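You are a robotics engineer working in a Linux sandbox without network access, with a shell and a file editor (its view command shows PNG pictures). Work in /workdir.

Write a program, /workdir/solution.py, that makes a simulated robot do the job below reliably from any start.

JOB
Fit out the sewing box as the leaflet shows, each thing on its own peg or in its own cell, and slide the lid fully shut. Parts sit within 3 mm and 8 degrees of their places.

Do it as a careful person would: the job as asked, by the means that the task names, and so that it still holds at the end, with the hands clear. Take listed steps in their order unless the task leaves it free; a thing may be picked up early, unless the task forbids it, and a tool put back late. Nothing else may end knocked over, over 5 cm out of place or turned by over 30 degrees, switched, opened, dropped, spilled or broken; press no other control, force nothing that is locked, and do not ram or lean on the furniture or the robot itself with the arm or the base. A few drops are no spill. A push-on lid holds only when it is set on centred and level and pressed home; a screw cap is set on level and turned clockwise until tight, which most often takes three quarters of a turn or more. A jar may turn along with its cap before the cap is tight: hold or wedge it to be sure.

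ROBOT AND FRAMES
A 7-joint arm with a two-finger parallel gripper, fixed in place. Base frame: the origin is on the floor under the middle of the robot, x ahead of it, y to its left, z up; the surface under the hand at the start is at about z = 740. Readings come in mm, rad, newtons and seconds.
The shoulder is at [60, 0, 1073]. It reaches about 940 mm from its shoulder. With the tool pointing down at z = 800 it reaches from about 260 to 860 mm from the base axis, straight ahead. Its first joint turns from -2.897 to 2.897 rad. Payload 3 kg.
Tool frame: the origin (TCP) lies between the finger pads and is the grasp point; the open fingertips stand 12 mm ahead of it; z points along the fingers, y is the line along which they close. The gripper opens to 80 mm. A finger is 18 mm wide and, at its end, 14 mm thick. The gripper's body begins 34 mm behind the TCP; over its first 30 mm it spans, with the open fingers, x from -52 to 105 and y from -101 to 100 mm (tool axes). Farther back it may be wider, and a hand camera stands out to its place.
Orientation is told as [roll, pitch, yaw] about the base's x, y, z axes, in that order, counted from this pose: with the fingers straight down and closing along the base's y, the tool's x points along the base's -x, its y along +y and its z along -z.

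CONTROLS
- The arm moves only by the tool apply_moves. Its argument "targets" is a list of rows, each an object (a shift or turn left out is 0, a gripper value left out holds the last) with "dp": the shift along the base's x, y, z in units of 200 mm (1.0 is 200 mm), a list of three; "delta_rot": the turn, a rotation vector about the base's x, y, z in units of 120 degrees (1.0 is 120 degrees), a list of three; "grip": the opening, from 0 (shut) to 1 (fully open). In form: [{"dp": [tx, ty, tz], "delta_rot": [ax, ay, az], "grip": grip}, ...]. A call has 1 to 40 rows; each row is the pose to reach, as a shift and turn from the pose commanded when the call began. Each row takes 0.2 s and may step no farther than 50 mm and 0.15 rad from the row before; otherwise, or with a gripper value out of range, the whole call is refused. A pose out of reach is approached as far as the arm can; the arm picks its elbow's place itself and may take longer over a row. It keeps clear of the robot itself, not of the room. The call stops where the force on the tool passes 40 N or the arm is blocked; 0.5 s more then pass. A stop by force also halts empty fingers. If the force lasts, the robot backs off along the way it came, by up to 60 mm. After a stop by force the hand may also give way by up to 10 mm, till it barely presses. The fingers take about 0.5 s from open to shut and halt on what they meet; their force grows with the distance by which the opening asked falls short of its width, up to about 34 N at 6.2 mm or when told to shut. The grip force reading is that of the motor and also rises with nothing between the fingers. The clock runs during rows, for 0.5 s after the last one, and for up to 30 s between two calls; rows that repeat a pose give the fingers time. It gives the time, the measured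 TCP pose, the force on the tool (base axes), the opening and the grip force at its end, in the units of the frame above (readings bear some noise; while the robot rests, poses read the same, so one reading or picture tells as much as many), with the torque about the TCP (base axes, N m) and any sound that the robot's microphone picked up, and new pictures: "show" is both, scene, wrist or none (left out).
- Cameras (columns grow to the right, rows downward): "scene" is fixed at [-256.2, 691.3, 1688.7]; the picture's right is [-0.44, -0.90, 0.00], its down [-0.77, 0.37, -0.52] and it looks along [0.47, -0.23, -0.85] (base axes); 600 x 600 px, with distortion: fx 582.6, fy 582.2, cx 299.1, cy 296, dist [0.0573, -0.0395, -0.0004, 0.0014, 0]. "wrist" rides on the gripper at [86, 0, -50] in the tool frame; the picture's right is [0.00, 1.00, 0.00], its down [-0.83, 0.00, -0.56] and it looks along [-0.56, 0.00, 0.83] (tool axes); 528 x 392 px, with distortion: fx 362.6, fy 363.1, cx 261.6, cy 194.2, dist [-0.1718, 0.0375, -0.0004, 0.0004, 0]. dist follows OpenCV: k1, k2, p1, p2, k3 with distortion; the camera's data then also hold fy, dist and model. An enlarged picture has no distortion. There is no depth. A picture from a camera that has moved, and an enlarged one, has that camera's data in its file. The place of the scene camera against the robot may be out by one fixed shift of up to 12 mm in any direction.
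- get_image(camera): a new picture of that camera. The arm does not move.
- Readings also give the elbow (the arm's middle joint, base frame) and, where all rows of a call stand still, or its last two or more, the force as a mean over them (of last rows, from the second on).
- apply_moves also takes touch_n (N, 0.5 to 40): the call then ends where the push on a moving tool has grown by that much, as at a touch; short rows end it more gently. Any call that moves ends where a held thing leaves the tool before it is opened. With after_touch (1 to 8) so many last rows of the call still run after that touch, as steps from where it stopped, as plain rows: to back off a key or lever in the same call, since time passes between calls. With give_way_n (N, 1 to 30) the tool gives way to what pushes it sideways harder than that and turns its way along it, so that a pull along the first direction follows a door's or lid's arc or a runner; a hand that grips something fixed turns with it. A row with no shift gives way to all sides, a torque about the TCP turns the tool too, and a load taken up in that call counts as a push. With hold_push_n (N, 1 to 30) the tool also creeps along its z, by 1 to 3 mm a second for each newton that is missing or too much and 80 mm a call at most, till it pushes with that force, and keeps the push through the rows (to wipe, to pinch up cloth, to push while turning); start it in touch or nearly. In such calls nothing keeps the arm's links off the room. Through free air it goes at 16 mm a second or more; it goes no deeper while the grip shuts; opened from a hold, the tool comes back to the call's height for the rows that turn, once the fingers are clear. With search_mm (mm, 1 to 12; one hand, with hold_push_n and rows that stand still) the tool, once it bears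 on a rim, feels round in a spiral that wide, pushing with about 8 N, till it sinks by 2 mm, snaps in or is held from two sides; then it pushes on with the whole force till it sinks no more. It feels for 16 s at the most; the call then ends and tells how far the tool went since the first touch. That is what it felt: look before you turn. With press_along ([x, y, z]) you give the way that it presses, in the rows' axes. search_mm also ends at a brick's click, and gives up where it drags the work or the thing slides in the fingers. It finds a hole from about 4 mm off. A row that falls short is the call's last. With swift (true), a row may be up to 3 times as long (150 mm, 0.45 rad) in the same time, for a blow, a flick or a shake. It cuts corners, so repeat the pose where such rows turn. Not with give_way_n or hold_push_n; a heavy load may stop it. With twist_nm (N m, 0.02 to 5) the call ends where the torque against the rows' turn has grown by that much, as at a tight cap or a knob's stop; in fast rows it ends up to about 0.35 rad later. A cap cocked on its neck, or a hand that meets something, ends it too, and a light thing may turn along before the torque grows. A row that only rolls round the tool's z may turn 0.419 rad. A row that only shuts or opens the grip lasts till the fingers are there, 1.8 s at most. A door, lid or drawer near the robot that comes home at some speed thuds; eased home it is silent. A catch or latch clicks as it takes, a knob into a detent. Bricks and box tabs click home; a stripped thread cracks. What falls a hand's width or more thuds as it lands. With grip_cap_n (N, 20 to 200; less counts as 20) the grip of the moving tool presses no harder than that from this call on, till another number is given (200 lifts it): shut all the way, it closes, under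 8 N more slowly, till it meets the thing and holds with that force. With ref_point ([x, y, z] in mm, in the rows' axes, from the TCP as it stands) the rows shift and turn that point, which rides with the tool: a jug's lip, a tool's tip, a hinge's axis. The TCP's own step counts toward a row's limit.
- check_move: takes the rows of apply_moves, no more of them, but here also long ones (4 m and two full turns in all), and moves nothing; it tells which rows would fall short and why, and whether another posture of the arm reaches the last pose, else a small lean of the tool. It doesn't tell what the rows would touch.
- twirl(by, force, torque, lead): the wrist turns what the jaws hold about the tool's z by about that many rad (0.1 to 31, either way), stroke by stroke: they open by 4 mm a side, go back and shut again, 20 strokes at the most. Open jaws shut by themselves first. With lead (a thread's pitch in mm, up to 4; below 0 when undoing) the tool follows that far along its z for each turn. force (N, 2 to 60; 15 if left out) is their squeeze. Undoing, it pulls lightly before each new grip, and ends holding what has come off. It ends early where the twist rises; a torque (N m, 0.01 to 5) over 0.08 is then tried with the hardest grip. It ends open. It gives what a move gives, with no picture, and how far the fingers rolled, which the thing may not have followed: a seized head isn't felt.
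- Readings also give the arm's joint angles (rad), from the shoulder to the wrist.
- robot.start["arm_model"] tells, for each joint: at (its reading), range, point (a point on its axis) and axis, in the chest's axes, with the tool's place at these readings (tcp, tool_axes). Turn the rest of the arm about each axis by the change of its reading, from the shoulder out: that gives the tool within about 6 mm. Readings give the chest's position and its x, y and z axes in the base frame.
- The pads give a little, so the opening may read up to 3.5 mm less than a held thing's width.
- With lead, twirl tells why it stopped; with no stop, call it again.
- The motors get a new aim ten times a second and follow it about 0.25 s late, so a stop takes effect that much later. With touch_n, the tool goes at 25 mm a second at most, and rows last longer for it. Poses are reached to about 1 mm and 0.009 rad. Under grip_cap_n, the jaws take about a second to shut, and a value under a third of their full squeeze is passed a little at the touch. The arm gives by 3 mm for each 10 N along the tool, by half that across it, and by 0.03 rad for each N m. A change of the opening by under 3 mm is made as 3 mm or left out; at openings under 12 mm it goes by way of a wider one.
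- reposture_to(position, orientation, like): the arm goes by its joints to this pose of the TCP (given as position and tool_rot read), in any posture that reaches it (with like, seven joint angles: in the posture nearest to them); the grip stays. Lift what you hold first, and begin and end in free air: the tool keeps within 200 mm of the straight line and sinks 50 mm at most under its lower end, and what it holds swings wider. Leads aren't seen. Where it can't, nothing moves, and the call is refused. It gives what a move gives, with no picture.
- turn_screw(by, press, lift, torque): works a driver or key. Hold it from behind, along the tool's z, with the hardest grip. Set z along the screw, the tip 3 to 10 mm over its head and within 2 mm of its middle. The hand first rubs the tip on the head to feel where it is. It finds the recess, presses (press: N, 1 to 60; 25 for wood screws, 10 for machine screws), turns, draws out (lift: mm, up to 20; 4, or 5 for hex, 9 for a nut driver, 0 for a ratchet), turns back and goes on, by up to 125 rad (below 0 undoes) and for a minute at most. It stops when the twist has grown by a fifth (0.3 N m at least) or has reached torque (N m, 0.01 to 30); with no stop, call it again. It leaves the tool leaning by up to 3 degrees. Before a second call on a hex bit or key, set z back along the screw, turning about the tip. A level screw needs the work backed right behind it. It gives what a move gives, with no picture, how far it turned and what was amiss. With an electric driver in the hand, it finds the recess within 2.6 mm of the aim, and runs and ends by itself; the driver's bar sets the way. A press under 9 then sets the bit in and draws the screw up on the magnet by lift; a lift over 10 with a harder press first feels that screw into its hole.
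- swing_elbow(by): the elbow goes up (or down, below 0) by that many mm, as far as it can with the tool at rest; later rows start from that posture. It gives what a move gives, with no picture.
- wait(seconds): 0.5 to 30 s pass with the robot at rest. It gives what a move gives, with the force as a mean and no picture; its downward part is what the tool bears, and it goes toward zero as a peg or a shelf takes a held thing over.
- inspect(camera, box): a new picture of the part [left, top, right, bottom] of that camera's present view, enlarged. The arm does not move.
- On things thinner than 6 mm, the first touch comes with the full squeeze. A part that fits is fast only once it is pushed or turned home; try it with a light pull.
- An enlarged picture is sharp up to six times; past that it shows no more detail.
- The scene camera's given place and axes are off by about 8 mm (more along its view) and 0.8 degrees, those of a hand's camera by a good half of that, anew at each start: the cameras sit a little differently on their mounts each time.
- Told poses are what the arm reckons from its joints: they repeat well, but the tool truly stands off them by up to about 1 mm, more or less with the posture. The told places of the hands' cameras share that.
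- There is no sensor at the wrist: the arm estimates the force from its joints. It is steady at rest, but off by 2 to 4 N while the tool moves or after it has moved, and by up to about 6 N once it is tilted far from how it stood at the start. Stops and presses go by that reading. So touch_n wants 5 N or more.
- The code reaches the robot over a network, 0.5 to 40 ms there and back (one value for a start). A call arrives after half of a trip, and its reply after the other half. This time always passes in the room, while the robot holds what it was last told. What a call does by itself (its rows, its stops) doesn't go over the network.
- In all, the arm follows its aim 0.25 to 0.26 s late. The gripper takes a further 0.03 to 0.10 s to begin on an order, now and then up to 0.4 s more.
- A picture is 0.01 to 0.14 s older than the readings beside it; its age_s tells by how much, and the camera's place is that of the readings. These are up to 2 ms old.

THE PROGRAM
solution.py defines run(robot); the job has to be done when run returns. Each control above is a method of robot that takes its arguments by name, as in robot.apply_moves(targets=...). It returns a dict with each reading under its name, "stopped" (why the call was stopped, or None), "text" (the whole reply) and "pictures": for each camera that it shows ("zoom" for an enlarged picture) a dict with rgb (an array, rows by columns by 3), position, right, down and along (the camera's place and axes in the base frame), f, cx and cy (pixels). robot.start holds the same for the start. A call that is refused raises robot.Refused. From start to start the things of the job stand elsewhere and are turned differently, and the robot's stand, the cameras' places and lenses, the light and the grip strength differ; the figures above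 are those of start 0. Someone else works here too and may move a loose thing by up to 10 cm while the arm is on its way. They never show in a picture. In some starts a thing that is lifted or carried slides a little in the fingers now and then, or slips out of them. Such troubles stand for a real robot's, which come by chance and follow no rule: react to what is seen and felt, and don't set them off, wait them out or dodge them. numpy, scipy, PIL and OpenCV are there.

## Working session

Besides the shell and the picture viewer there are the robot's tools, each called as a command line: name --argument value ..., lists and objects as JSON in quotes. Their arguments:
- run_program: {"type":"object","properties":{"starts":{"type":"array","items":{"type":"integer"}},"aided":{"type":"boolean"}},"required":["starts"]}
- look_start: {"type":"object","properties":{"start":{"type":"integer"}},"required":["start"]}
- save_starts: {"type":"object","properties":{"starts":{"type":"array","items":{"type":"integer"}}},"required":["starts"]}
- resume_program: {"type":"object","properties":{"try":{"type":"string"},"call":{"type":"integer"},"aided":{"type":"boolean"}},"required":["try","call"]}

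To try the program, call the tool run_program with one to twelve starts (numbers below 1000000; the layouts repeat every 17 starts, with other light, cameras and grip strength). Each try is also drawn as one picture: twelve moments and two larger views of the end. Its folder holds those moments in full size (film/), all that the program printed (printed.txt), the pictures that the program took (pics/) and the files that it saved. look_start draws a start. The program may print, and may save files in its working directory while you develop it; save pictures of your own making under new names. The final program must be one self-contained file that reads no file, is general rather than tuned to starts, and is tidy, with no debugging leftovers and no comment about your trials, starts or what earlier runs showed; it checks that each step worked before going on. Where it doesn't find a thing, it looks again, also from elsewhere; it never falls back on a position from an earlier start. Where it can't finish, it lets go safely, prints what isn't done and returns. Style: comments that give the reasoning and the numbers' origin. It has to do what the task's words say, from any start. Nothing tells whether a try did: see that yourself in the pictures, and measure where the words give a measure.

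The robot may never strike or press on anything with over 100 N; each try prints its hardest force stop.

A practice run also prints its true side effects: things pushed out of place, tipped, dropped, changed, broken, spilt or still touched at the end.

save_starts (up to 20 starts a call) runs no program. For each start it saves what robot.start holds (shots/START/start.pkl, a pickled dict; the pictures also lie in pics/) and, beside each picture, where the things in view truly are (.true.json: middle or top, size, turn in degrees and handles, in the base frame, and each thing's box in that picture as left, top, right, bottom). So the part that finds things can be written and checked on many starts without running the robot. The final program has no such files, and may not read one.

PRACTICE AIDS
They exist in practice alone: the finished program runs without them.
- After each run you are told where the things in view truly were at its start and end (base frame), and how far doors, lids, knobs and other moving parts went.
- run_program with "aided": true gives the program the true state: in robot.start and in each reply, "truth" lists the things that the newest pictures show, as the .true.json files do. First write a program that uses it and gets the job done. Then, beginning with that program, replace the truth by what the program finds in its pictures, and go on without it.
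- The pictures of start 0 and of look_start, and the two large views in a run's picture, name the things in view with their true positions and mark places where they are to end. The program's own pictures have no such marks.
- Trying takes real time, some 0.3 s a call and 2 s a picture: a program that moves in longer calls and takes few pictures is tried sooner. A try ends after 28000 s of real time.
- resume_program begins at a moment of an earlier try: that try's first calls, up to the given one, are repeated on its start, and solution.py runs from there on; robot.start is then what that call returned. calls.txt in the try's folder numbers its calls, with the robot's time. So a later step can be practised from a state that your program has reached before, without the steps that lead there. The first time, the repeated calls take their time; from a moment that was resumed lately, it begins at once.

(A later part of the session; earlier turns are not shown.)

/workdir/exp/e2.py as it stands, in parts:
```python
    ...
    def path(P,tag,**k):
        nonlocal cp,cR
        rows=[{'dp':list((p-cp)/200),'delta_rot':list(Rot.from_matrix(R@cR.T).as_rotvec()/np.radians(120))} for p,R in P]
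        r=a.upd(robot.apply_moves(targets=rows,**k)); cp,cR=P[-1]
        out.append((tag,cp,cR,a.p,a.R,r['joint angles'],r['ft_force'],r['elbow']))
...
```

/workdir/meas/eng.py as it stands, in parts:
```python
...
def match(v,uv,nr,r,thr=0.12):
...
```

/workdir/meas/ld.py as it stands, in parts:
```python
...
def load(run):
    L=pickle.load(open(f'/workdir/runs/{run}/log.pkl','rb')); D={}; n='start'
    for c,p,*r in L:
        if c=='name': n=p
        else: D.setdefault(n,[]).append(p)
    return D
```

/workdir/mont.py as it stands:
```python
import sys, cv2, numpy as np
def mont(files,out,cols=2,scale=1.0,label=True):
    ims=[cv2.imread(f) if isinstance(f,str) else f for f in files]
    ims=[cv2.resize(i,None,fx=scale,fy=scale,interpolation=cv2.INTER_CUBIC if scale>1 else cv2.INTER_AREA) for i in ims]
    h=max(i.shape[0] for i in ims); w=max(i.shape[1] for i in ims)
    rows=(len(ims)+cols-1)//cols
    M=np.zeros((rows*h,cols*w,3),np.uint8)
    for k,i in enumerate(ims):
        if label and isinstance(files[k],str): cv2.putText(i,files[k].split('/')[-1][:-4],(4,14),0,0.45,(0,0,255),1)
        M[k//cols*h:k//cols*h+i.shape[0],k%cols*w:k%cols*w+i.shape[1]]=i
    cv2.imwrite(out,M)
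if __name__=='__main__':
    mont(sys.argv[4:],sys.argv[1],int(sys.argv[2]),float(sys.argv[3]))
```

View /workdir/v/a.png

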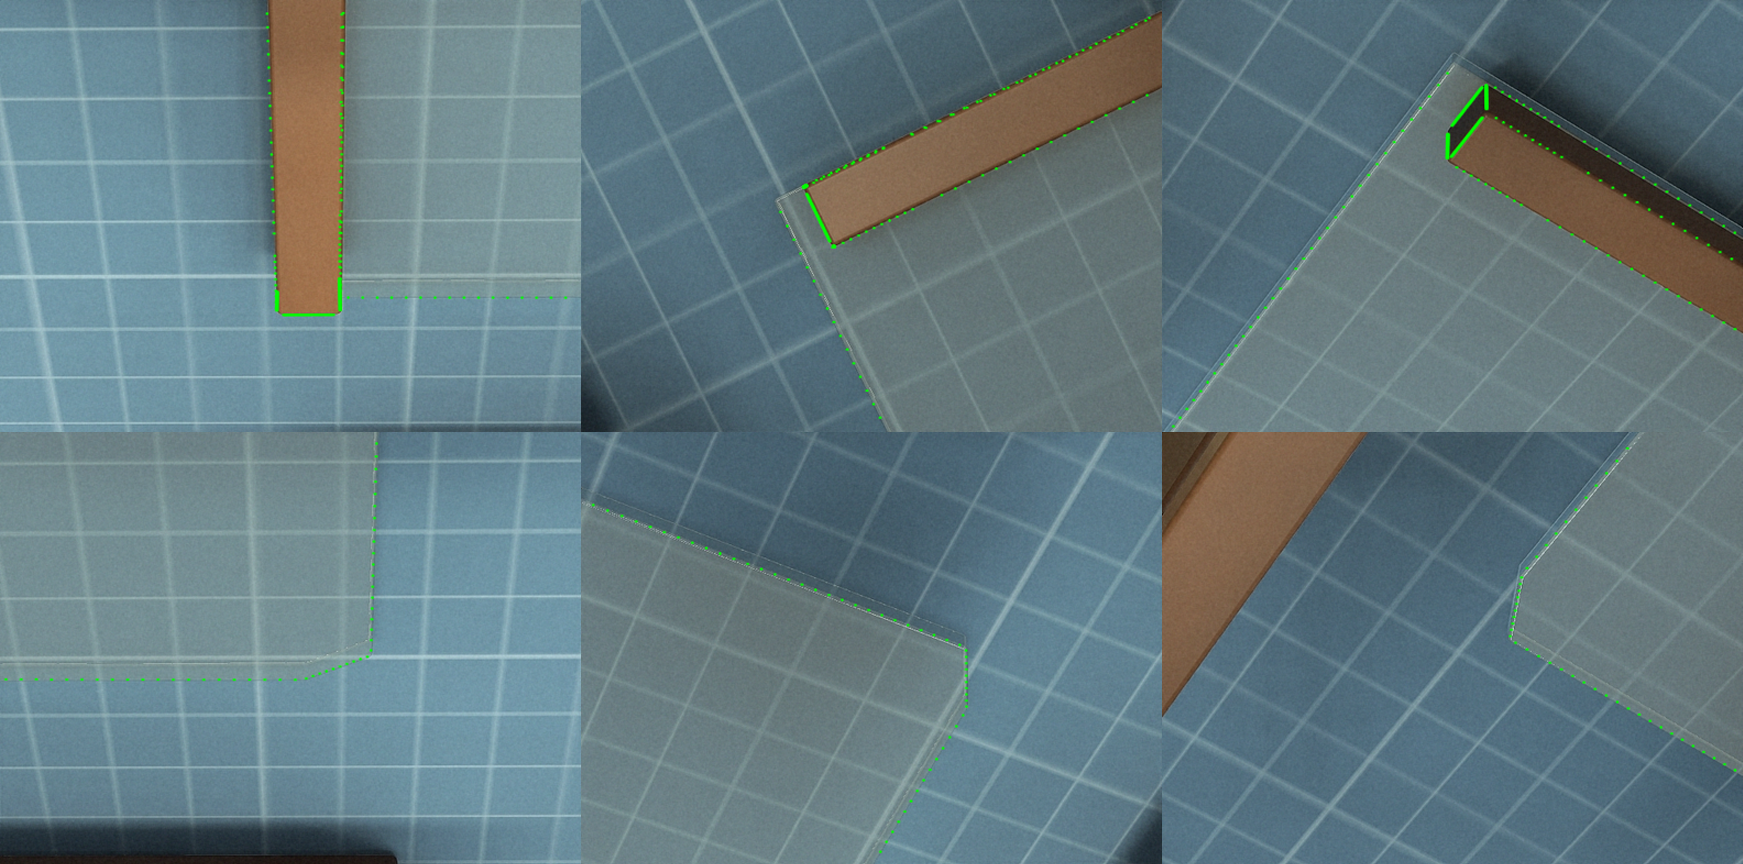

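```bash
mkdir -p /workdir/src /workdir/dev; cd /workdir; cat > src/a_head.py <<'E'
"""Fit out the sewing box as its leaflet shows and slide the lid shut.

Every thing is known by its shape.  The wrist camera is first calibrated on
the box; then each part is found by colour and outline, taken, measured again
in the fingers, and set in.  A part that lies on its side or too far out is
first stood up on a free spot of the board.  After each step a new picture has
to show the part in its place, or the step is done again.

Lengths are in mm and poses are 4 x 4 matrices.  Sizes are those of the kit's
parts, measured in enlarged pictures.
"""
import itertools
from functools import cached_property, lru_cache

import cv2
import numpy as np
from numpy.linalg import inv, norm
from scipy.spatial.transform import Rotation

X, Y, Z = np.eye(3)
RANDOM = np.random.default_rng(0)


# ---------------------------------------------------------------- geometry

def shift(x=0.0, y=0.0, z=0.0):
    pose = np.eye(4)
    pose[:3, 3] = x, y, z
    return pose


def turn(axis, degrees):
    pose = np.eye(4)
    pose[:3, :3] = Rotation.from_rotvec(np.radians(degrees) * axis).as_matrix()
    return pose


def frame(x_axis, y_axis, z_axis, origin):
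    """A pose from its axes, which are squared up as they may be rounded."""
    pose = shift(*origin)
    pose[:3, :3] = Rotation.from_matrix(np.c_[x_axis, y_axis, z_axis]).as_matrix()
    return pose


def carry(pose, points):
    return np.asarray(points, float) @ pose[:3, :3].T + pose[:3, 3]


def nudge(pose, step, about):
    """The pose shifted by step[:3] and turned by step[3:] (rad) about a point."""
    move = np.eye(4)
    move[:3, :3] = Rotation.from_rotvec(step[3:]).as_matrix()
    move[:3, 3] = about + step[:3] - move[:3, :3] @ about
    return move @ pose


def unit(v):
    v = np.asarray(v, float)
    return v / (norm(v, axis=-1, keepdims=True) + 1e-12)


def rotvec(start, end):
    return Rotation.from_matrix(end[:3, :3] @ start[:3, :3].T).as_rotvec()


def angle(a, b):
    return np.degrees(np.arccos(np.clip(unit(a) @ unit(b), -1, 1)))


def heading(v):
    return np.degrees(np.arctan2(v[1], v[0]))


def wrap(degrees):
    return (degrees + 180) % 360 - 180


def ramp(values, zero, one):
    return np.clip((values - zero) / (one - zero), 0, 1)


def grid(*axes):
    return np.stack(np.meshgrid(*axes, indexing="ij"), -1).reshape(-1, len(axes))


E
cat > src/b_shapes.py <<'E'
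# ------------------------------------------------------------------ shapes

class Shape:
    """A thing as bricks and turned bodies, with z = 0 at its foot and z up.

    Edges are kept as samples: point, direction, the normals of the two faces
    that meet there, and whether the edge shows when both faces do.
    """

    def __init__(self, step):
        self.step = step
        self.edges = np.zeros((0, 13))
        self.flanks = np.zeros((0, 5))      # x, y, radius, z, slope on turned bodies
        self.solids = np.zeros((0, 7))      # low corner, high corner, 1 if round

    def line(self, a, b, face, other, sharp=True):
        a, b = np.array(a, float), np.array(b, float)
        count = max(1, round(norm(b - a) / self.step))
        points = a + np.outer((np.arange(count) + 0.5) / count, b - a)
        rest = np.tile(np.r_[unit(b - a), face, other, sharp], (count, 1))
        self.edges = np.vstack([self.edges, np.c_[points, rest]])
        return self

    def ring(self, radius, z, at=(0, 0), face=(0, 1), other=(0, 1), sharp=True):
        """A circle; its faces' normals are given as (outward, upward)."""
        count = max(10, round(2 * np.pi * radius / self.step))
        t = np.arange(count) * 2 * np.pi / count
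        out = np.c_[np.cos(t), np.sin(t), 0 * t]
        samples = np.c_[radius * out + [*at, z], np.cross(Z, out), face[0] * out + face[1] * Z,
                        other[0] * out + other[1] * Z, np.full(count, sharp)]
        self.edges = np.vstack([self.edges, samples])
        return self

    def solid(self, xs, ys, zs, is_round=False):
        spans = np.sort([xs, ys, zs])
        self.solids = np.vstack([self.solids, np.r_[spans[:, 0], spans[:, 1], is_round]])
        return self

    def brick(self, xs, ys, zs):
        spans, axes = np.sort([xs, ys, zs]).astype(float), np.eye(3)
        for i, p, q in itertools.product(range(3), (0, 1), (0, 1)):
            j, k = (i + 1) % 3, (i + 2) % 3
            base = spans[j, p] * axes[j] + spans[k, q] * axes[k]
            self.line(base + spans[i, 0] * axes[i], base + spans[i, 1] * axes[i],
                      (2 * p - 1) * axes[j], (2 * q - 1) * axes[k])
        return self.solid(xs, ys, zs)

    def lathe(self, profile, at=(0, 0), smooth=()):
        """A turned body from (radius, z) points, foot first; smooth ones are no creases."""
        faces = [(0, -1)]
        for (r0, z0), (r1, z1) in itertools.pairwise(profile):
            faces.append(unit([z1 - z0, r0 - r1]))
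            if z1 > z0:
                count = max(1, round((z1 - z0) / self.step))
                self.flanks = np.vstack([self.flanks] + [
                    [*at, r0 + t * (r1 - r0), z0 + t * (z1 - z0), (r1 - r0) / (z1 - z0)]
                    for t in (np.arange(count) + 0.5) / count])
                r = min(r0, r1)
                self.solid((at[0] - r, at[0] + r), (at[1] - r, at[1] + r), (z0, z1), True)
        faces.append((0, 1))
        for i, (radius, z) in enumerate(profile):
            self.ring(radius, z, at, faces[i], faces[i + 1], i not in smooth)
        return self

    @cached_property
    def middle(self):
        return (self.solids[:, :3].min(0) + self.solids[:, 3:6].max(0)) / 2

    @cached_property
    def radius(self):
        return norm(self.edges[:, :3] - self.middle, axis=1).max()

    def spans(self, points, ways, skin):
        """Where each line enters and leaves each solid, shrunk by skin."""
        low, high = self.solids[:, :3] + skin, self.solids[:, 3:6] - skin
        ways = np.where(abs(ways) < 1e-6, 1e-6, ways)
        enter, leave = -np.inf, np.inf
        for i in range(3):
            a = (low[:, i] - points[:, i, None]) / ways[:, i, None]
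            b = (high[:, i] - points[:, i, None]) / ways[:, i, None]
            enter, leave = np.maximum(enter, np.minimum(a, b)), np.minimum(leave, np.maximum(a, b))
        turned = self.solids[:, 6] > 0
        if turned.any():
            off = points[:, None, :2] - (low + high)[turned, :2] / 2
            a = (ways[:, :2] ** 2).sum(1)[:, None]
            b = (off * ways[:, None, :2]).sum(2)
            c = (off ** 2).sum(2) - ((high - low)[turned, 0] / 2) ** 2
            root = np.sqrt(np.maximum(b * b - a * c, 0))
            enter[:, turned] = np.maximum(enter[:, turned], (-b - root) / a)
            leave[:, turned] = np.minimum(leave[:, turned], (-b + root) / a)
        return enter, leave

    def hides(self, points, eye, skin=0.15):
        enter, leave = self.spans(points, unit(eye - points), skin)
        reach = norm(eye - points, axis=1)[:, None]
        return ((leave > enter + 1e-6) & (leave > 0.6) & (enter < reach)).any(1)

    def outline(self, eye):
        """The edges seen from eye: points, directions, and outward normals,
        which are zero except on the outer contour."""
        e = self.edges
        sight = eye - e[:, :3]
        front, other = (e[:, 6:9] * sight).sum(1) > 0, (e[:, 9:12] * sight).sum(1) > 0
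        rows = np.c_[e[:, :6], (e[:, 6:9] + e[:, 9:12]) * (front != other)[:, None]]
        rows = [rows[(front != other) | (front & (e[:, 12] > 0))]]
        # A turned body's contour runs where its surface is edge-on to the eye.
        x, y, r, z, slope = self.flanks.T
        cosine = (r + slope * (eye[2] - z)) / (np.hypot(eye[0] - x, eye[1] - y) + 1e-9)
        for side in (-1, 1):
            t = np.arctan2(eye[1] - y, eye[0] - x) + side * np.arccos(np.clip(cosine, -1, 1))
            c, s = np.cos(t), np.sin(t)
            along = unit(np.c_[slope * c, slope * s, np.ones_like(t)])
            rows.append(np.c_[x + r * c, y + r * s, z, along, c, s, -slope][abs(cosine) < 1])
        rows = np.vstack(rows)
        enter, leave = self.spans(rows[:, :3], unit(eye - rows[:, :3]), 0.15)
        crossed = leave > enter + 1e-6
        rows[crossed.any(1), 6:] = 0
        rows = rows[~(crossed & (leave > 0.6)).any(1)]
        return rows[:, :3], rows[:, 3:6], rows[:, 6:]


# The box's own frame: x toward the open end, y toward the pegs at the back.
FLOOR, SILL, RIM, GROOVE = 6.0, 49.5, 59.0, (49.5, 53.5)
PEG_XS, PEG_Y, POST_X, POST_SEAT, PEG_TOP = (-84, -42, 0, 42), 43.0, 84.0, 22.0, 33.7
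LONG_Y, SHORT_X, CELL_Y, DIVIDER_HEIGHT = 15.0, 36.7, -27.5, 34.0
PINS, BLOCK_TOP, PIN_TOP = [(x, y) for y in (19, -19) for x in (-15.5, 15.5)], 17.0, 29.0
KNOB_X, LID_HALF = 48.0, 115.5
BOARD_HALF, BOARD_HEIGHT = (360.0, 185.0), 9.0
SLOT_XS, SLOT_FLOOR = (-50, 0, 50), 6.0


def box_shape():
    box = Shape(3.0)
    for s in (-1, 1):
        box.line((-118, s * 75.5, RIM), (118, s * 75.5, RIM), Z, s * Y)
        box.line((-110, s * 67.5, RIM), (118, s * 67.5, RIM), Z, -s * Y)
        box.line((-110, s * 67.5, FLOOR), (110, s * 67.5, FLOOR), Z, -s * Y)
        box.line((s * 110, -67.5, FLOOR), (s * 110, 67.5, FLOOR), Z, -s * X)
        box.line((-118, s * 75.5, 0), (118, s * 75.5, 0), -Z, s * Y)
        box.line((s * 118, -75.5, 0), (s * 118, 75.5, 0), -Z, s * X)
        box.line((118, s * 67.5, RIM), (118, s * 75.5, RIM), Z, X)
        box.line((-114 + s * 4, -67.5, RIM), (-114 + s * 4, 67.5, RIM), Z, s * X)
        box.line((114 + s * 4, -67.5, SILL), (114 + s * 4, 67.5, SILL), Z, s * X)
        box.solid((-118, 118), (s * 67.5, s * 75.5), (0, RIM))
        box.solid((s * 110, s * 118), (-75.5, 75.5), (0, SILL if s > 0 else RIM))
        for t in (-1, 1):
            box.line((t * 118, s * 75.5, 0), (t * 118, s * 75.5, SILL), t * X, s * Y, False)
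            box.brick((s * 105, s * 110), (LONG_Y + t * 2.85, LONG_Y + t * 6.75), (FLOOR, 39.5))
            box.brick((s * SHORT_X + t * 2.85, s * SHORT_X + t * 6.75), (-67.5, -62.5), (FLOOR, 39.5))
    for x in PEG_XS:
        box.lathe([(3, FLOOR), (3, PEG_TOP - 3), (1.8, PEG_TOP)], (x, PEG_Y), smooth=(1,))
    box.lathe([(11, FLOOR), (11, POST_SEAT), (5.5, POST_SEAT), (5.5, 32), (3.5, 36)],
              (POST_X, PEG_Y), smooth=(3,))
    return box.solid((-118, 118), (-75.5, 75.5), (0, FLOOR))


def spool_shape(flange, thread, height, lip, bore):
    spool = Shape(1.5).lathe([(flange, 0), (flange, lip), (thread, lip), (thread, height - lip),
                              (flange, height - lip), (flange, height)], smooth=(1, 2, 3, 4))
    return spool.ring(bore, height).ring(bore, 0, face=(0, -1), other=(0, -1))


def divider_shape(half, ribs):
    divider = Shape(2.5).brick((-half, half), (-2.5, 2.5), (0, DIVIDER_HEIGHT))
    for x, side in itertools.product(ribs, (-1, 1)):
        divider.brick((x + side * 2.85, x + side * 6.75), (-7.5, -2.5), (0, DIVIDER_HEIGHT - 0.5))
    return divider


def block_shape():
    block = Shape(2.0).brick((-28, 28), (-33, 33), (0, BLOCK_TOP))
    for pin in PINS:
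        block.lathe([(2.6, BLOCK_TOP), (2.6, PIN_TOP - 2), (1.7, PIN_TOP)], pin, smooth=(1,))
    return block


def rack_shape():
    rack = Shape(3.0)
    ends = [-70] + [x + side * 3 for x in SLOT_XS for side in (-1, 1)] + [70]
    for xs in zip(ends[::2], ends[1::2]):
        rack.brick(xs, (-20, 20), (0, 18))
    return rack.solid((-70, 70), (-20, 20), (0, SLOT_FLOOR))


def lid_shape():
    """The clear plate hides nothing and hardly shows: strip and knob tell its pose."""
    lid = Shape(2.0).brick((107.7, LID_HALF), (-66.3, 66.3), (3, 10))
    return lid.lathe([(8.7, 3), (8.7, 11.4), (11.9, 11.4), (11.9, 22.1), (11, 23.4)],
                     (KNOB_X, 0), smooth=(1, 4))


def board_shape():
    board = Shape(8.0)
    x, y = BOARD_HALF
    for s in (-1, 1):
        board.line((-x, s * y, BOARD_HEIGHT), (x, s * y, BOARD_HEIGHT), Z, s * Y)
        board.line((s * x, -y, BOARD_HEIGHT), (s * x, y, BOARD_HEIGHT), Z, s * X)
    return board.solid((-x, x), (-y, y), (0, BOARD_HEIGHT))


def thimble_shape():
    thimble = Shape(1.2).lathe([(8.85, 0), (8.85, 3.2), (8.35, 3.2), (7.6, 16), (7, 19), (5, 20.8)],
                               smooth=(1, 2, 3, 4))
    return thimble.ring(7.3, 0, face=(0, -1), other=(0, -1))


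def tape_shape():
    return Shape(2.0).lathe([(22, 0), (25, 3), (25, 15), (22, 18)]).ring(7, 18)


def cushion_shape():
    return Shape(2.0).lathe([(25, 0), (25, 12), (22, 12), (24, 19), (22.5, 26), (17, 32), (8, 35.5)],
                            smooth=(2, 3, 4, 5, 6))


E
cat > dev/chk.py <<'E'
import pickle,numpy as np,glob
from scipy.spatial.transform import Rotation as Rot
np.set_printoptions(suppress=True,precision=2,linewidth=200)
for run in ['010_start17','010_start20','011_start32']:
    L=pickle.load(open(f'/workdir/runs/{run}/log.pkl','rb')); d=[];e=[];a=[]
    for c,p,pos,R,w in L:
        if c!='wrist': continue
        d.append(R.T@(np.array(p['position'])-pos)); e.append(np.array(p['position'])-R@[86,0,-50]-pos); a.append(p.get('age_s'))
    d=np.array(d);e=np.array(e); print(run,d.mean(0),d.std(0),e.mean(0),e.std(0),a[:4]); print(e[:8].T)
print(p.keys())
E
python3 dev/chk.py
```

```text
010_start17 [ 85.52  -0.02 -50.13] [0.41 0.49 0.3 ] [ 0.54  0.57 -0.03] [0.2  0.21 0.18] [0.026, 0.049, 0.04, 0.042]
[[ 0.3   0.41  0.77  0.73  0.5   0.41  0.76  0.41]
 [ 0.6   0.95  0.64  0.68  0.65  0.41  0.71  0.72]
 [ 0.1  -0.12  0.18  0.03  0.31 -0.06 -0.03  0.1 ]]
010_start20 [ 86.41   0.63 -49.93] [0.51 0.38 0.22] [-0.96  0.18  0.  ] [0.12 0.17 0.15] [0.043, 0.048, 0.029, 0.039]
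[[-0.9  -0.96 -0.91 -0.96 -0.79 -1.22 -0.95 -0.92]
 [ 0.2   0.11  0.29  0.38 -0.01  0.04  0.05  0.06]
 [-0.3  -0.07  0.18  0.03  0.13  0.34 -0.   -0.12]]
011_start32 [ 85.51   0.13 -50.25] [0.41 0.52 0.23] [0.83 0.18 0.08] [0.19 0.18 0.13] [0.038, 0.043, 0.021, 0.023]
[[ 0.6   0.92  1.11  0.57  1.24  0.52  0.86  0.78]
 [ 0.1   0.15  0.4   0.2   0.    0.25  0.3   0.47]
 [ 0.   -0.02  0.08  0.18  0.38  0.11  0.03 -0.02]]
dict_keys(['position', 'right', 'down', 'along', 'f', 'cx', 'cy', 'fy', 'dist', 'model', 'age_s', 'rgb'])
```

```bash
cd /workdir; cat > src/c_vision.py <<'E'
# ---------------------------------------------------------------- pictures

# The wrist camera in the tool frame, as the robot's description gives it.
MOUNT = frame(Y, (-0.827, 0, -0.5622), (-0.5622, 0, 0.827), (86, 0, -50))

# Hue from, hue to (degrees) and least saturation, once the board is given its
# usual blue.  Taken from pictures of the kit, with room for shade and glare.
COLOURS = {
    "board": (190, 232, 0.22), "pink": (305, 352, 0.30), "orange": (5, 30, 0.66),
    "green": (95, 175, 0.30), "purple": (245, 295, 0.30), "brass": (30, 56, 0.52),
    "yellow": (40, 66, 0.55), "red": (335, 375, 0.45), "wood": (18, 50, 0.30),
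    "walnut": (-15, 36, 0.20),
}
BOARD_BLUE = np.array([0.60, 0.97, 1.43])


def finger_shape(opening):
    """Pads, shanks and mounts of both fingers in the tool frame, a little oversize."""
    fingers = Shape(1)
    for s in (-1, 1):
        for low, high, top, bottom in ((-0.5, 16, -8, 13.5), (4, 22, -16, -8), (9, 28, -40, -16)):
            fingers.solid((-11, 11), (s * (opening / 2 + low), s * (opening / 2 + high)), (top, bottom))
    return fingers


@lru_cache(maxsize=2)
def lens_maps(fx, fy, cx, cy, dist, width, height):
    """Maps that take the distortion out, on a canvas 40 px wider all round."""
    told = np.array([[fx, 0, cx], [0, fy, cy], [0, 0, 1]])
    plain = np.array([[fx, 0, cx + 40], [0, fx, cy + 40], [0, 0, 1]])
    return cv2.initUndistortRectifyMap(told, np.array(dist), None, plain,
                                       (width + 80, height + 80), cv2.CV_32FC1)


def sample(image, pixels):
    """The image's values at the nearest pixels."""
    u = np.clip(np.rint(pixels[..., 0]).astype(int), 0, image.shape[1] - 1)
    v = np.clip(np.rint(pixels[..., 1]).astype(int), 0, image.shape[0] - 1)
    return image[v, u]


class Camera:
    """What has been learned about a camera: its mount's error and its colour cast."""

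    def __init__(self):
        self.error = np.eye(4)
        self.gains = np.ones(3)

    def balance(self, pictures):
        pixels = np.vstack([p["rgb"][::4, ::4].reshape(-1, 3) for p in pictures]).astype(float)
        blue = pixels[(pixels[:, 2] > 1.25 * pixels[:, 0] + 5) & (pixels[:, 1] > pixels[:, 0])]
        if len(blue) > 200:
            tint = np.median(blue / blue.mean(1, keepdims=True), axis=0)
            self.gains = BOARD_BLUE / tint


class View:
    """One picture, free of distortion, with the pose that it was taken from."""

    def __init__(self, picture, camera, opening=None):
        self.camera = camera
        self.told = frame(picture["right"], picture["down"], picture["along"], picture["position"])
        self.tool = self.told @ inv(MOUNT)
        self.fingers = None if opening is None else finger_shape(opening)
        self.f, self.centre = picture["f"], np.array([picture["cx"], picture["cy"]])
        self.rgb = picture["rgb"]
        height, width = self.rgb.shape[:2]
        rows, columns = np.indices((height, width))
        if "dist" in picture:
            columns, rows = lens_maps(self.f, picture["fy"], *self.centre, tuple(picture["dist"]),
                                      width, height)
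            self.rgb = cv2.remap(self.rgb, columns, rows, cv2.INTER_CUBIC, borderMode=cv2.BORDER_REPLICATE)
            self.centre = self.centre + 40
        self.valid = (columns > 2) & (columns < width - 3) & (rows > 2) & (rows < height - 3)
        self.valid[[0, -1]] = self.valid[:, [0, -1]] = False
        self.masks = {}

    @property
    def pose(self):
        return self.told @ self.camera.error

    @property
    def eye(self):
        return self.pose[:3, 3]

    def project(self, points):
        local = (points - self.eye) @ self.pose[:3, :3]
        return self.f * local[..., :2] / np.maximum(local[..., 2:], 1) + self.centre

    def meet(self, pixels, z):
        """Where the lines of sight through these pixels reach height z."""
        rays = np.c_[(pixels - self.centre) / self.f, np.ones(len(pixels))] @ self.pose[:3, :3].T
        return self.eye + rays * (z - self.eye[2]) / np.minimum(rays[:, 2:], -1e-3)

    def scale(self, point):
        """Pixels per mm at a point."""
        return self.f / max((point - self.eye) @ self.pose[:3, 2], 20)

    def sees(self, points, cover=()):
        """Which points are in the picture and behind neither fingers nor cover."""
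        seen = sample(self.valid, self.project(points))
        screens = [(thing.shape, thing.pose) for thing in cover]
        for shape, pose in screens + [(self.fingers, self.tool)] * bool(self.fingers):
            if not seen.any():
                break
            back = inv(pose)
            local, eye = carry(back, points[seen]), carry(back, self.eye)
            if shape is self.fingers or (norm(np.cross(unit(local - eye), shape.middle - eye), axis=1)
                                         < shape.radius).any():
                seen[seen] = ~shape.hides(local, eye)
        return seen

    @cached_property
    def tones(self):
        """The picture with the root taken, so that edges in shade count too."""
        return cv2.GaussianBlur(np.sqrt(self.rgb.astype(np.float32) + 4), (0, 0), 0.7)

    def mask(self, colour):
        """How much each pixel has this colour, from 0 to 255."""
        if colour not in self.masks:
            rgb = cv2.GaussianBlur(self.rgb, (0, 0), 0.8) * self.camera.gains.astype(np.float32)
            hue, saturation, _ = cv2.split(cv2.cvtColor(rgb, cv2.COLOR_RGB2HSV))
            if colour == "cream":
                share = (1 - self.mask("board") / 255) * ramp(saturation, 0.55, 0.42)
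            else:
                low, high, least = COLOURS[colour]
                off = abs(wrap(hue - (low + high) / 2)) - (high - low) / 2
                share = ramp(off, 3, -3) * ramp(saturation, least - 0.06, least + 0.06)
            self.masks[colour] = (255 * share).astype(np.uint8)
        return self.masks[colour]

    @cached_property
    def plain_board(self):
        """Pixels well inside the board, whose printed grid is no edge of a thing."""
        board = cv2.morphologyEx(self.mask("board"), cv2.MORPH_CLOSE, np.ones((3, 3)))
        return cv2.erode(board, np.ones((5, 5))) > 200

    @cached_property
    def grain(self):
        """Edge directions as cosine and sine of twice the angle, for a quick search."""
        gx, gy = (cv2.Sobel(self.tones, cv2.CV_32F, *order, scale=1 / 8) for order in ((1, 0), (0, 1)))
        xx, yy, xy = (gx * gx).sum(2), (gy * gy).sum(2), (gx * gy).sum(2)
        power = xx + yy
        weight = ~self.plain_board / (power + 0.5 * cv2.GaussianBlur(power, (0, 0), 1.5) + 0.08)
        return cv2.GaussianBlur(np.dstack([xx - yy, 2 * xy]) * weight[..., None], (0, 0), 1.0)

    def edges_across(self, pixels, normals, reach, most):
        """The strongest edges within reach along each normal: offsets (px) and weights."""
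        offsets = np.arange(-np.ceil(reach) - 1, np.ceil(reach) + 1.1, 0.5)
        spots = pixels[:, None] + normals[:, None] * offsets[:, None]
        aside = 1.3 * (normals @ [[0, 1], [-1, 0]])[:, None]
        left, middle, right = (cv2.remap(self.tones, (spots + s * aside).astype(np.float32), None,
                                         cv2.INTER_LINEAR, borderMode=cv2.BORDER_REPLICATE)
                               for s in (-1, 0, 1))
        mean = (left + middle + right) / 3
        slope = norm(mean[:, 2:] - mean[:, :-2], axis=2)
        askew = norm(left - right, axis=2)[:, 2:-2] / 2.6
        before, peak, after = slope[:, :-2], slope[:, 1:-1], slope[:, 2:]
        where = offsets[2:-2] + 0.25 * (before - after) / np.minimum(before - 2 * peak + after, -1e-6)
        weight = peak ** 2 / (peak ** 2 + 4 * askew ** 2 + 0.05) * (0.6 + 0.4 * np.tanh(peak))
        weight *= (peak >= before) & (peak > after) & ~sample(self.plain_board, spots[:, 2:-2])
        best = np.argsort(-weight, axis=1)[:, :most]
        weight = np.take_along_axis(weight, best, 1)
        return np.where(weight > 0, np.take_along_axis(where, best, 1), 0), weight


# ------------------------------------------------------------ fitting poses

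class Match:
    """A shape's outline in one view, with the picture's edges found near it."""

    def __init__(self, view, shape, pose, cover, reach):
        points, ways, _ = shape.outline(carry(inv(pose), view.eye))
        points, ways = carry(pose, points), ways @ pose[:3, :3].T
        pixels = view.project(points)
        tangents = view.project(points + 0.1 * ways) - pixels
        centre = carry(pose, shape.middle)
        self.view, self.scale = view, view.scale(centre)
        keep = view.sees(points, cover) & (norm(tangents, axis=1) > 0.025 * self.scale)
        self.count = keep.sum()
        if not self.count:
            return
        self.pixels, self.points = pixels[keep], points[keep]
        normals = unit(tangents[keep]) @ [[0, 1], [-1, 0]]
        span = max(2.0, reach * self.scale)
        self.offsets, self.weights = view.edges_across(self.pixels, normals, span, 3 + int(span / 3))
        # How each sample moves along its normal (px) as the pose is nudged.
        axes = view.pose[:3, :3]
        local = (self.points - view.eye) @ axes
        pull = np.c_[normals, -(normals * local[:, :2]).sum(1) / local[:, 2]] * view.f / local[:, 2:]
        self.by_camera = -np.c_[pull, np.cross(local, pull)]
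        pull = pull @ axes.T
        self.by_pose = np.c_[pull, np.cross(self.points - centre, pull)]

    def nearest(self, moved, width):
        """Each sample's likeliest edge after moving so far: its offset and weight."""
        weights = self.weights * np.exp(-0.5 * ((self.offsets - moved[:, None]) / width) ** 2)
        best = np.arange(self.count), weights.argmax(1)
        return self.offsets[best], weights[best]

    def width(self, mm):
        return np.hypot(0.6, mm * self.scale)


def match_all(views, shape, pose, cover, reach):
    matches = [Match(view, shape, pose, cover, reach) for view in views]
    return [match for match in matches if match.count]


def best_step(matches, spread, reach):
    """The nudge that lays the outline best on the edges, by shrinking random search.

    Plain descent would catch on the wrong one of two parallel edges.
    """
    mean, root = np.zeros(6), np.eye(6)
    picks = [RANDOM.permutation(m.count)[:500 // len(matches)] for m in matches]
    for mm in reach * np.array([0.25, 0.18, 0.12, 0.08, 0.05, 0.04]):
        trials = mean + RANDOM.normal(size=(700, 6)) @ root.T
        score = -0.5 * (trials ** 2).sum(1)
        for m, pick in zip(matches, picks):
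            pitch = m.width(mm) / 2
            bins = np.arange(-reach * m.scale - 4, reach * m.scale + 4, pitch)
            near = np.exp(-0.125 * ((m.offsets[pick, None] - bins[:, None]) / pitch) ** 2)
            table = (m.weights[pick, None] * near).max(2)
            moved = trials @ (m.by_pose[pick] @ spread).T
            index = np.clip(np.rint((moved - bins[0]) / pitch).astype(int), 0, len(bins) - 1)
            score += table[np.arange(len(pick)), index].sum(1)
        elite = trials[np.argsort(-score)[:30]]
        mean, root = elite[:10].mean(0), np.linalg.cholesky(1.5 * np.cov(elite.T) + 1e-4 * np.eye(6))
    return spread @ mean


def spread_of(shifts, degrees, axes=np.eye(3)):
    """How far a pose may be off: sizes along and about three axes, as a matrix."""
    return np.kron(np.eye(2), axes) * np.r_[shifts * np.ones(3), np.radians(degrees) * np.ones(3)]


def refine(shape, pose, views, spread, cover=()):
    """The pose near the given one that fits the views' edges best."""
    reach = min(16.0, 2.2 * max(norm(spread[:3], 2), shape.radius * norm(spread[3:], 2)))
    total = np.zeros(6)
    while reach > 2.5:
        matches = match_all(views, shape, pose, cover, reach)
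        if not matches:
            return pose
        step = best_step(matches, spread * (1 if not total.any() else 0.3), reach)
        pose, total = nudge(pose, step, carry(pose, shape.middle)), total + step
        reach *= 0.3
    for mm in (0.6, 0.3, 0.2):
        matches = match_all(views, shape, pose, cover, 3 * mm)
        # Neighbouring samples err together, so each counts as good to 1.5 px only.
        prior = inv(spread @ spread.T) * 1.5 ** 2
        step = np.zeros(6)
        for _ in range(3):
            left, right = prior.copy(), -prior @ total
            for m in matches:
                offsets, weights = m.nearest(m.by_pose @ step, m.width(mm))
                left += m.by_pose.T * weights @ m.by_pose
                right += m.by_pose.T * weights @ offsets
            step = np.linalg.solve(left, right)
        pose, total = nudge(pose, step, carry(pose, shape.middle)), total + step
    return pose


def calibrate(camera, shape, pose, views, cover=()):
    """Learn the camera's error on its mount from a thing seen with the hand turned
    in several ways; gives the thing's pose.  Each view is first fitted alone,
    because the error (up to about 10 mm and 0.8 degrees) puts them at odds."""
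    alone = [refine(shape, pose, [view], spread_of(6, 1), cover) for view in views]
    prior = np.diag(np.r_[[30] * 3, [0.003, 0.003, 0.2], [10] * 3, [0.02] * 3] ** -2.0)
    for mm in (0.6, 0.6, 0.4, 0.3, 0.2):
        left, right, centre = prior.copy(), np.zeros(12), carry(pose, shape.middle)
        for view, own in zip(views, alone):
            for m in match_all([view], shape, own, cover, 3 * mm):
                offsets, weights = m.nearest(np.zeros(m.count), m.width(mm))
                offsets = offsets + m.by_pose @ np.r_[carry(own, shape.middle) - centre, rotvec(pose, own)]
                both = np.c_[m.by_pose, m.by_camera]
                left += both.T * weights @ both
                right += both.T * weights @ offsets
        step = np.linalg.solve(left, right)
        pose = nudge(pose, step[:6], centre)
        camera.error = camera.error @ nudge(np.eye(4), step[6:], np.zeros(3))
        alone = [refine(shape, pose, [view], spread_of(1, 0.2), cover) for view in views]
    return pose


E
cat > dev/lib.py <<'E'
import sys,pickle,glob,json,time
sys.path.insert(0,'/workdir'); sys.path.insert(0,'/workdir/meas')
from mont import mont
import numpy as np
np.set_printoptions(suppress=True,precision=2,linewidth=220)
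def src(upto='z'):
    return ''.join(open(f).read() for f in sorted(glob.glob('/workdir/src/*.py')) if f.split('/')[-1][0]<=upto)
def survey(s):
    d=glob.glob(f'/workdir/runs/01[01]_start{s}')[0]
    L=pickle.load(open(d+'/log.pkl','rb')); D={}; n='start'
    for c,p,*r in L:
        if c=='name': n=p
        else: D.setdefault(n,[]).append(p)
    truth,c,yaw=pickle.load(open(d+'/truth.pkl','rb'))
    return D,truth,c,yaw
def draw(view,items,scale=1,crop=None):
    """items: (shape,pose)"""
    import cv2
    from numpy.linalg import inv
    im=view.rgb[:,:,::-1]; o=np.zeros(2)
    if crop is not None:
        c=view.project(np.array(crop[0],float)); h=int(crop[1]*view.scale(np.array(crop[0],float))); o=np.round(c-h)
        im=cv2.getRectSubPix(np.ascontiguousarray(im),(2*h+1,2*h+1),(float(o[0]+h),float(o[1]+h))); scale=crop[2]/(2*h+1)
    im=cv2.resize(im,None,fx=scale,fy=scale,interpolation=cv2.INTER_CUBIC)
    for shape,pose in items:
        P=shape.outline((inv(pose)@np.r_[view.eye,1])[:3])[0]; P=P@pose[:3,:3].T+pose[:3,3]; P=P[view.sees(P)]
        for u in view.project(P)-o:
            cv2.circle(im,tuple(np.round(((u+.5)*scale-.5)*16).astype(int)),8,(0,255,0),-1,cv2.LINE_AA,4)
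    return im
E
cat > dev/t1.py <<'E'
from lib import *
exec(src('c'))
box=box_shape(); out={}
for s in range(17,34):
    D,truth,c,yaw=survey(s); cam=Camera(); 
    px=np.vstack([p['rgb'][::4,::4].reshape(-1,3) for p in D['survey']]).astype(float); blue=px[(px[:,2]>1.25*px[:,0]+5)&(px[:,1]>px[:,0])]
    tint=np.median(blue/blue.mean(1,keepdims=True),0); gr=px[(px.min(1)>120)&(px.max(1)<250)&(px.max(1)<1.4*px.min(1))]; g=np.median(gr/gr.mean(1,keepdims=True),0)
    cam.balance(D['survey'])
    V=[View(p,cam,80) for p in D['box']]; t=truth[0]; P=shift(*t['centre'][:2],749)@turn(Z,t['yaw'])
    t0=time.time(); Q=calibrate(cam,box,P,V); dt=time.time()-t0
    al=[refine(box,Q,[v],spread_of(1,.01)) for v in V]
    print(s,tint,g,tint/g,'|',Q[:3,3]-P[:3,3],np.degrees(rotvec(P,Q)),cam.error[:3,3],rotvec(np.eye(4),cam.error)*1000,'scatter',np.std([a[:3,3] for a in al],0),round(dt,1))
    out[s]=(cam.error,Q)
pickle.dump(out,open('cal.pkl','wb'))
mont([draw(v,[(box,Q)]) for v in V],'/workdir/v/a.png',3,.9)
E
cd dev; OMP_NUM_THREADS=1 python3 t1.py
```

```text
17 [0.69 0.98 1.33] [0.98 1.   1.02] [0.7  0.97 1.31] | [ 0.17  1.09 -0.92] [0.2  0.08 0.37] [-1.53 -3.32  3.66] [-2.    0.18  6.67] scatter [0.1  0.1  0.27] 3.2
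18 [0.74 0.99 1.27] [1.03 1.   0.96] [0.72 0.98 1.32] | [-0.53  0.24 -0.92] [ 0.09 -0.01  0.29] [ 0.2  -1.12 -3.77] [ 0.53  6.12 -8.32] scatter [0.12 0.24 0.22] 3.1
19 [0.78 1.   1.22] [1.08 1.01 0.91] [0.73 0.99 1.33] | [ 0.7   2.14 -0.72] [0.07 0.13 0.2 ] [-3.14 -0.77 -4.33] [-2.02  7.93  4.51] scatter [0.29 0.35 0.21] 3.4
20 [0.75 1.   1.25] [1.05 1.01 0.94] [0.72 0.99 1.32] | [ 0.06  0.4  -0.17] [0.07 0.   0.1 ] [-1.03 -0.52  6.41] [-1.25 -0.49 -4.  ] scatter [0.1  0.16 0.22] 3.7
21 [0.8  1.02 1.19] [1.09 1.02 0.89] [0.73 1.   1.33] | [ 0.91  0.99 -0.96] [ 0.09  0.15 -0.71] [-0.53  3.34  1.91] [-5.22  2.26  7.74] scatter [0.42 0.17 0.24] 3.8
22 [0.76 1.   1.24] [1.05 1.01 0.94] [0.72 0.99 1.32] | [0.68 1.37 0.01] [ 0.17  0.04 -1.64] [ 2.59  1.13 -9.25] [ 5.76 -3.82 20.81] scatter [0.39 0.35 0.29] 3.8
23 [0.78 1.02 1.21] [1.07 1.02 0.91] [0.72 1.   1.33] | [ 0.5   1.84 -0.89] [ 0.13 -0.    0.06] [-3.07 -0.08  1.32] [-6.29 10.25 -4.53] scatter [0.03 0.13 0.11] 3.9
24 [0.77 1.02 1.21] [1.07 1.02 0.91] [0.72 1.   1.33] | [-0.   -0.44 -1.69] [ 0.15  0.02 -0.04] [-3.58  1.48  9.91] [-9.91  0.4   0.75] scatter [0.2  0.2  0.31] 3.9
25 [0.79 1.   1.21] [1.08 1.01 0.91] [0.73 1.   1.33] | [-0.33 -0.68 -1.6 ] [-0.06  0.13  0.21] [-6.3   1.29 -0.63] [ 4.24 -1.63  3.26] scatter [0.39 0.27 0.43] 3.7
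26 [0.73 1.   1.27] [1.02 1.01 0.97] [0.72 0.98 1.31] | [ 0.65  0.6  -1.14] [ 0.02  0.04 -0.16] [ 4.18  1.48 -1.28] [-1.35  5.72  1.39] scatter [0.1  0.13 0.11] 3.8
27 [0.78 1.   1.22] [1.07 1.01 0.92] [0.73 0.99 1.33] | [-0.41 -0.53 -0.17] [ 0.11  0.04 -0.2 ] [4.54 4.39 1.87] [-6.8   8.69  4.94] scatter [0.11 0.1  0.17] 3.4
28 [0.77 1.02 1.21] [1.06 1.02 0.92] [0.73 1.   1.32] | [ 0.56 -0.2  -1.15] [-0.06 -0.08 -0.45] [ 2.58 -0.47 -3.69] [4.08 0.42 8.73] scatter [0.27 0.28 0.17] 3.8
29 [0.77 1.   1.23] [1.06 1.01 0.93] [0.73 0.99 1.32] | [ 0.28 -1.08 -1.57] [-0.01  0.03  0.1 ] [-0.78  2.38  9.16] [ -0.23  -2.01 -12.13] scatter [0.11 0.12 0.26] 4.1
30 [0.74 1.01 1.25] [1.02 1.01 0.96] [0.73 0.99 1.3 ] | [ 0.63 -1.35 -1.47] [-0.02 -0.16 -0.01] [ 2.84  2.1  -6.2 ] [-5.97  0.88  3.53] scatter [0.12 0.2  0.21] 3.6
31 [0.75 1.   1.25] [1.01 1.02 0.98] [0.74 0.99 1.28] | [ 0.9   0.6  -0.49] [ 0.1  -0.03  0.3 ] [ 0.11 -1.72 -0.97] [ 4.95 -0.08 -7.68] scatter [0.11 0.2  0.15] 3.5
32 [0.78 1.   1.22] [1.07 1.01 0.92] [0.72 1.   1.33] | [ 1.24  0.03 -1.13] [-0.09 -0.06  0.53] [-2.85 -3.25 -6.56] [-6.71  5.99 -9.14] scatter [0.18 0.15 0.1 ] 4.0
33 [0.79 1.02 1.19] [1.08 1.02 0.9 ] [0.73 1.   1.32] | [-0.81  0.82 -0.1 ] [-0.1   0.15  0.47] [-4.31 -0.35  1.99] [-0.    0.94 -3.39] scatter [0.3  0.13 0.22] 3.9
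```

```bash
cd /workdir; sed -i 's/BOARD_BLUE = np.array(.*/BOARD_BLUE = np.array([0.725, 0.99, 1.32])/' src/c_vision.py
cat > dev/t1.py <<'E'
from lib import *
exec(src('c'))
box=box_shape(); out={}
for s in range(17,34):
    D,truth,c,yaw=survey(s); cam=Camera(); cam.balance(D['survey'])
    t=truth[0]; P=shift(*t['centre'][:2],749)@turn(Z,t['yaw'])
    V=[View(p,cam,80) for p in D['box']+D['survey']]; V=[v for v in V if v.sees(carry(P,box.edges[:,:3])).mean()>.4]
    t0=time.time(); Q=calibrate(cam,box,P,V); dt=time.time()-t0
    al=[refine(box,Q,[v],spread_of(1,[.01,.01,.3])) for v in V]
    print(s,len(V),Q[:3,3]-P[:3,3],np.degrees(rotvec(P,Q)),cam.error[:3,3],rotvec(np.eye(4),cam.error)*1000,'scatter',np.std([a[:3,3] for a in al],0),np.std([np.degrees(rotvec(P,a)[2]) for a in al]).round(2),round(dt,1))
    out[s]=(cam.error,Q)
pickle.dump(out,open('cal.pkl','wb'))
mont([draw(v,[(box,Q)]) for v in V[:6]],'/workdir/v/a.png',3,.9)
E
cd dev; OMP_NUM_THREADS=1 python3 t1.py
```

```text
17 8 [ 0.17  1.06 -0.84] [0.23 0.09 0.48] [-1.98 -3.42  3.55] [-2.54  1.84  5.15] scatter [0.15 0.21 0.41] 0.03 5.2
18 8 [-0.55  0.25 -0.89] [ 0.14  0.01 -0.09] [ 0.6  -1.28 -3.8 ] [-0.16  4.8  -1.68] scatter [0.09 0.23 0.22] 0.04 4.6
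19 8 [ 0.71  2.16 -0.77] [ 0.11  0.1  -0.03] [-2.38 -1.21 -4.13] [-3.42  5.39  7.95] scatter [0.25 0.29 0.26] 0.1 4.6
20 8 [ 0.07  0.41 -0.12] [ 0.1   0.02 -0.08] [-1.09 -0.45  6.35] [-1.03 -0.27 -0.82] scatter [0.14 0.17 0.18] 0.03 3.7
21 8 [ 0.95  1.02 -0.98] [ 0.    0.1  -0.16] [-0.99  3.77  1.95] [-3.61  3.97 -1.74] scatter [0.39 0.22 0.27] 0.05 4.4
22 8 [0.71 1.36 0.08] [ 0.09 -0.08 -0.35] [ 0.75  1.51 -9.4 ] [ 6.98  2.33 -0.92] scatter [0.41 0.34 0.25] 0.07 4.5
23 8 [ 0.51  1.84 -0.89] [ 0.19 -0.02 -0.11] [-2.48 -0.3   1.37] [-7.04  8.29 -1.97] scatter [0.1  0.14 0.2 ] 0.02 4.3
24 8 [-0.01 -0.46 -1.68] [ 0.18 -0.01 -0.03] [-3.58  1.35  9.85] [-10.48   0.47   0.75] scatter [0.19 0.21 0.32] 0.03 4.1
25 8 [-0.39 -0.71 -1.62] [ 0.01  0.15 -0.11] [-5.85  0.62 -0.59] [ 1.9  -3.11  8.84] scatter [0.35 0.32 0.44] 0.05 3.9
26 8 [ 0.62  0.59 -1.13] [ 0.04  0.03 -0.02] [ 3.72  1.1  -1.24] [-2.68  7.38 -0.62] scatter [0.14 0.15 0.18] 0.06 3.9
27 8 [-0.43 -0.54 -0.2 ] [ 0.08  0.02 -0.04] [4.37 4.4  1.91] [-6.8   9.36  2.07] scatter [0.11 0.11 0.22] 0.02 3.9
28 8 [ 0.59 -0.2  -1.07] [-0.15 -0.07  0.05] [ 1.32  0.35 -3.99] [6.77 4.61 0.68] scatter [0.34 0.23 0.24] 0.05 3.9
29 8 [ 0.25 -1.04 -1.52] [-0.   0.  -0.1] [-0.33  2.49  9.09] [ 0.02 -3.67 -8.86] scatter [0.13 0.14 0.24] 0.03 3.2
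30 8 [ 0.49 -1.36 -1.6 ] [ 0.05 -0.17 -0.08] [ 2.37  1.19 -6.  ] [-9.37  2.51  5.53] scatter [0.26 0.28 0.47] 0.07 3.9
31 8 [ 0.85  0.58 -0.47] [ 0.15 -0.02  0.09] [ 0.37 -2.13 -0.92] [ 3.35 -0.82 -3.92] scatter [0.11 0.25 0.26] 0.03 4.1
32 8 [ 1.23  0.05 -1.07] [-0.05 -0.09  0.08] [-1.97 -3.14 -6.7 ] [-6.46  3.06 -1.55] scatter [0.17 0.15 0.26] 0.03 4.1
33 8 [-0.8   0.81 -0.16] [-0.09  0.17  0.36] [-3.77 -0.3   1.96] [ 0.28 -0.86 -1.84] scatter [0.25 0.15 0.26] 0.06 4.0
```

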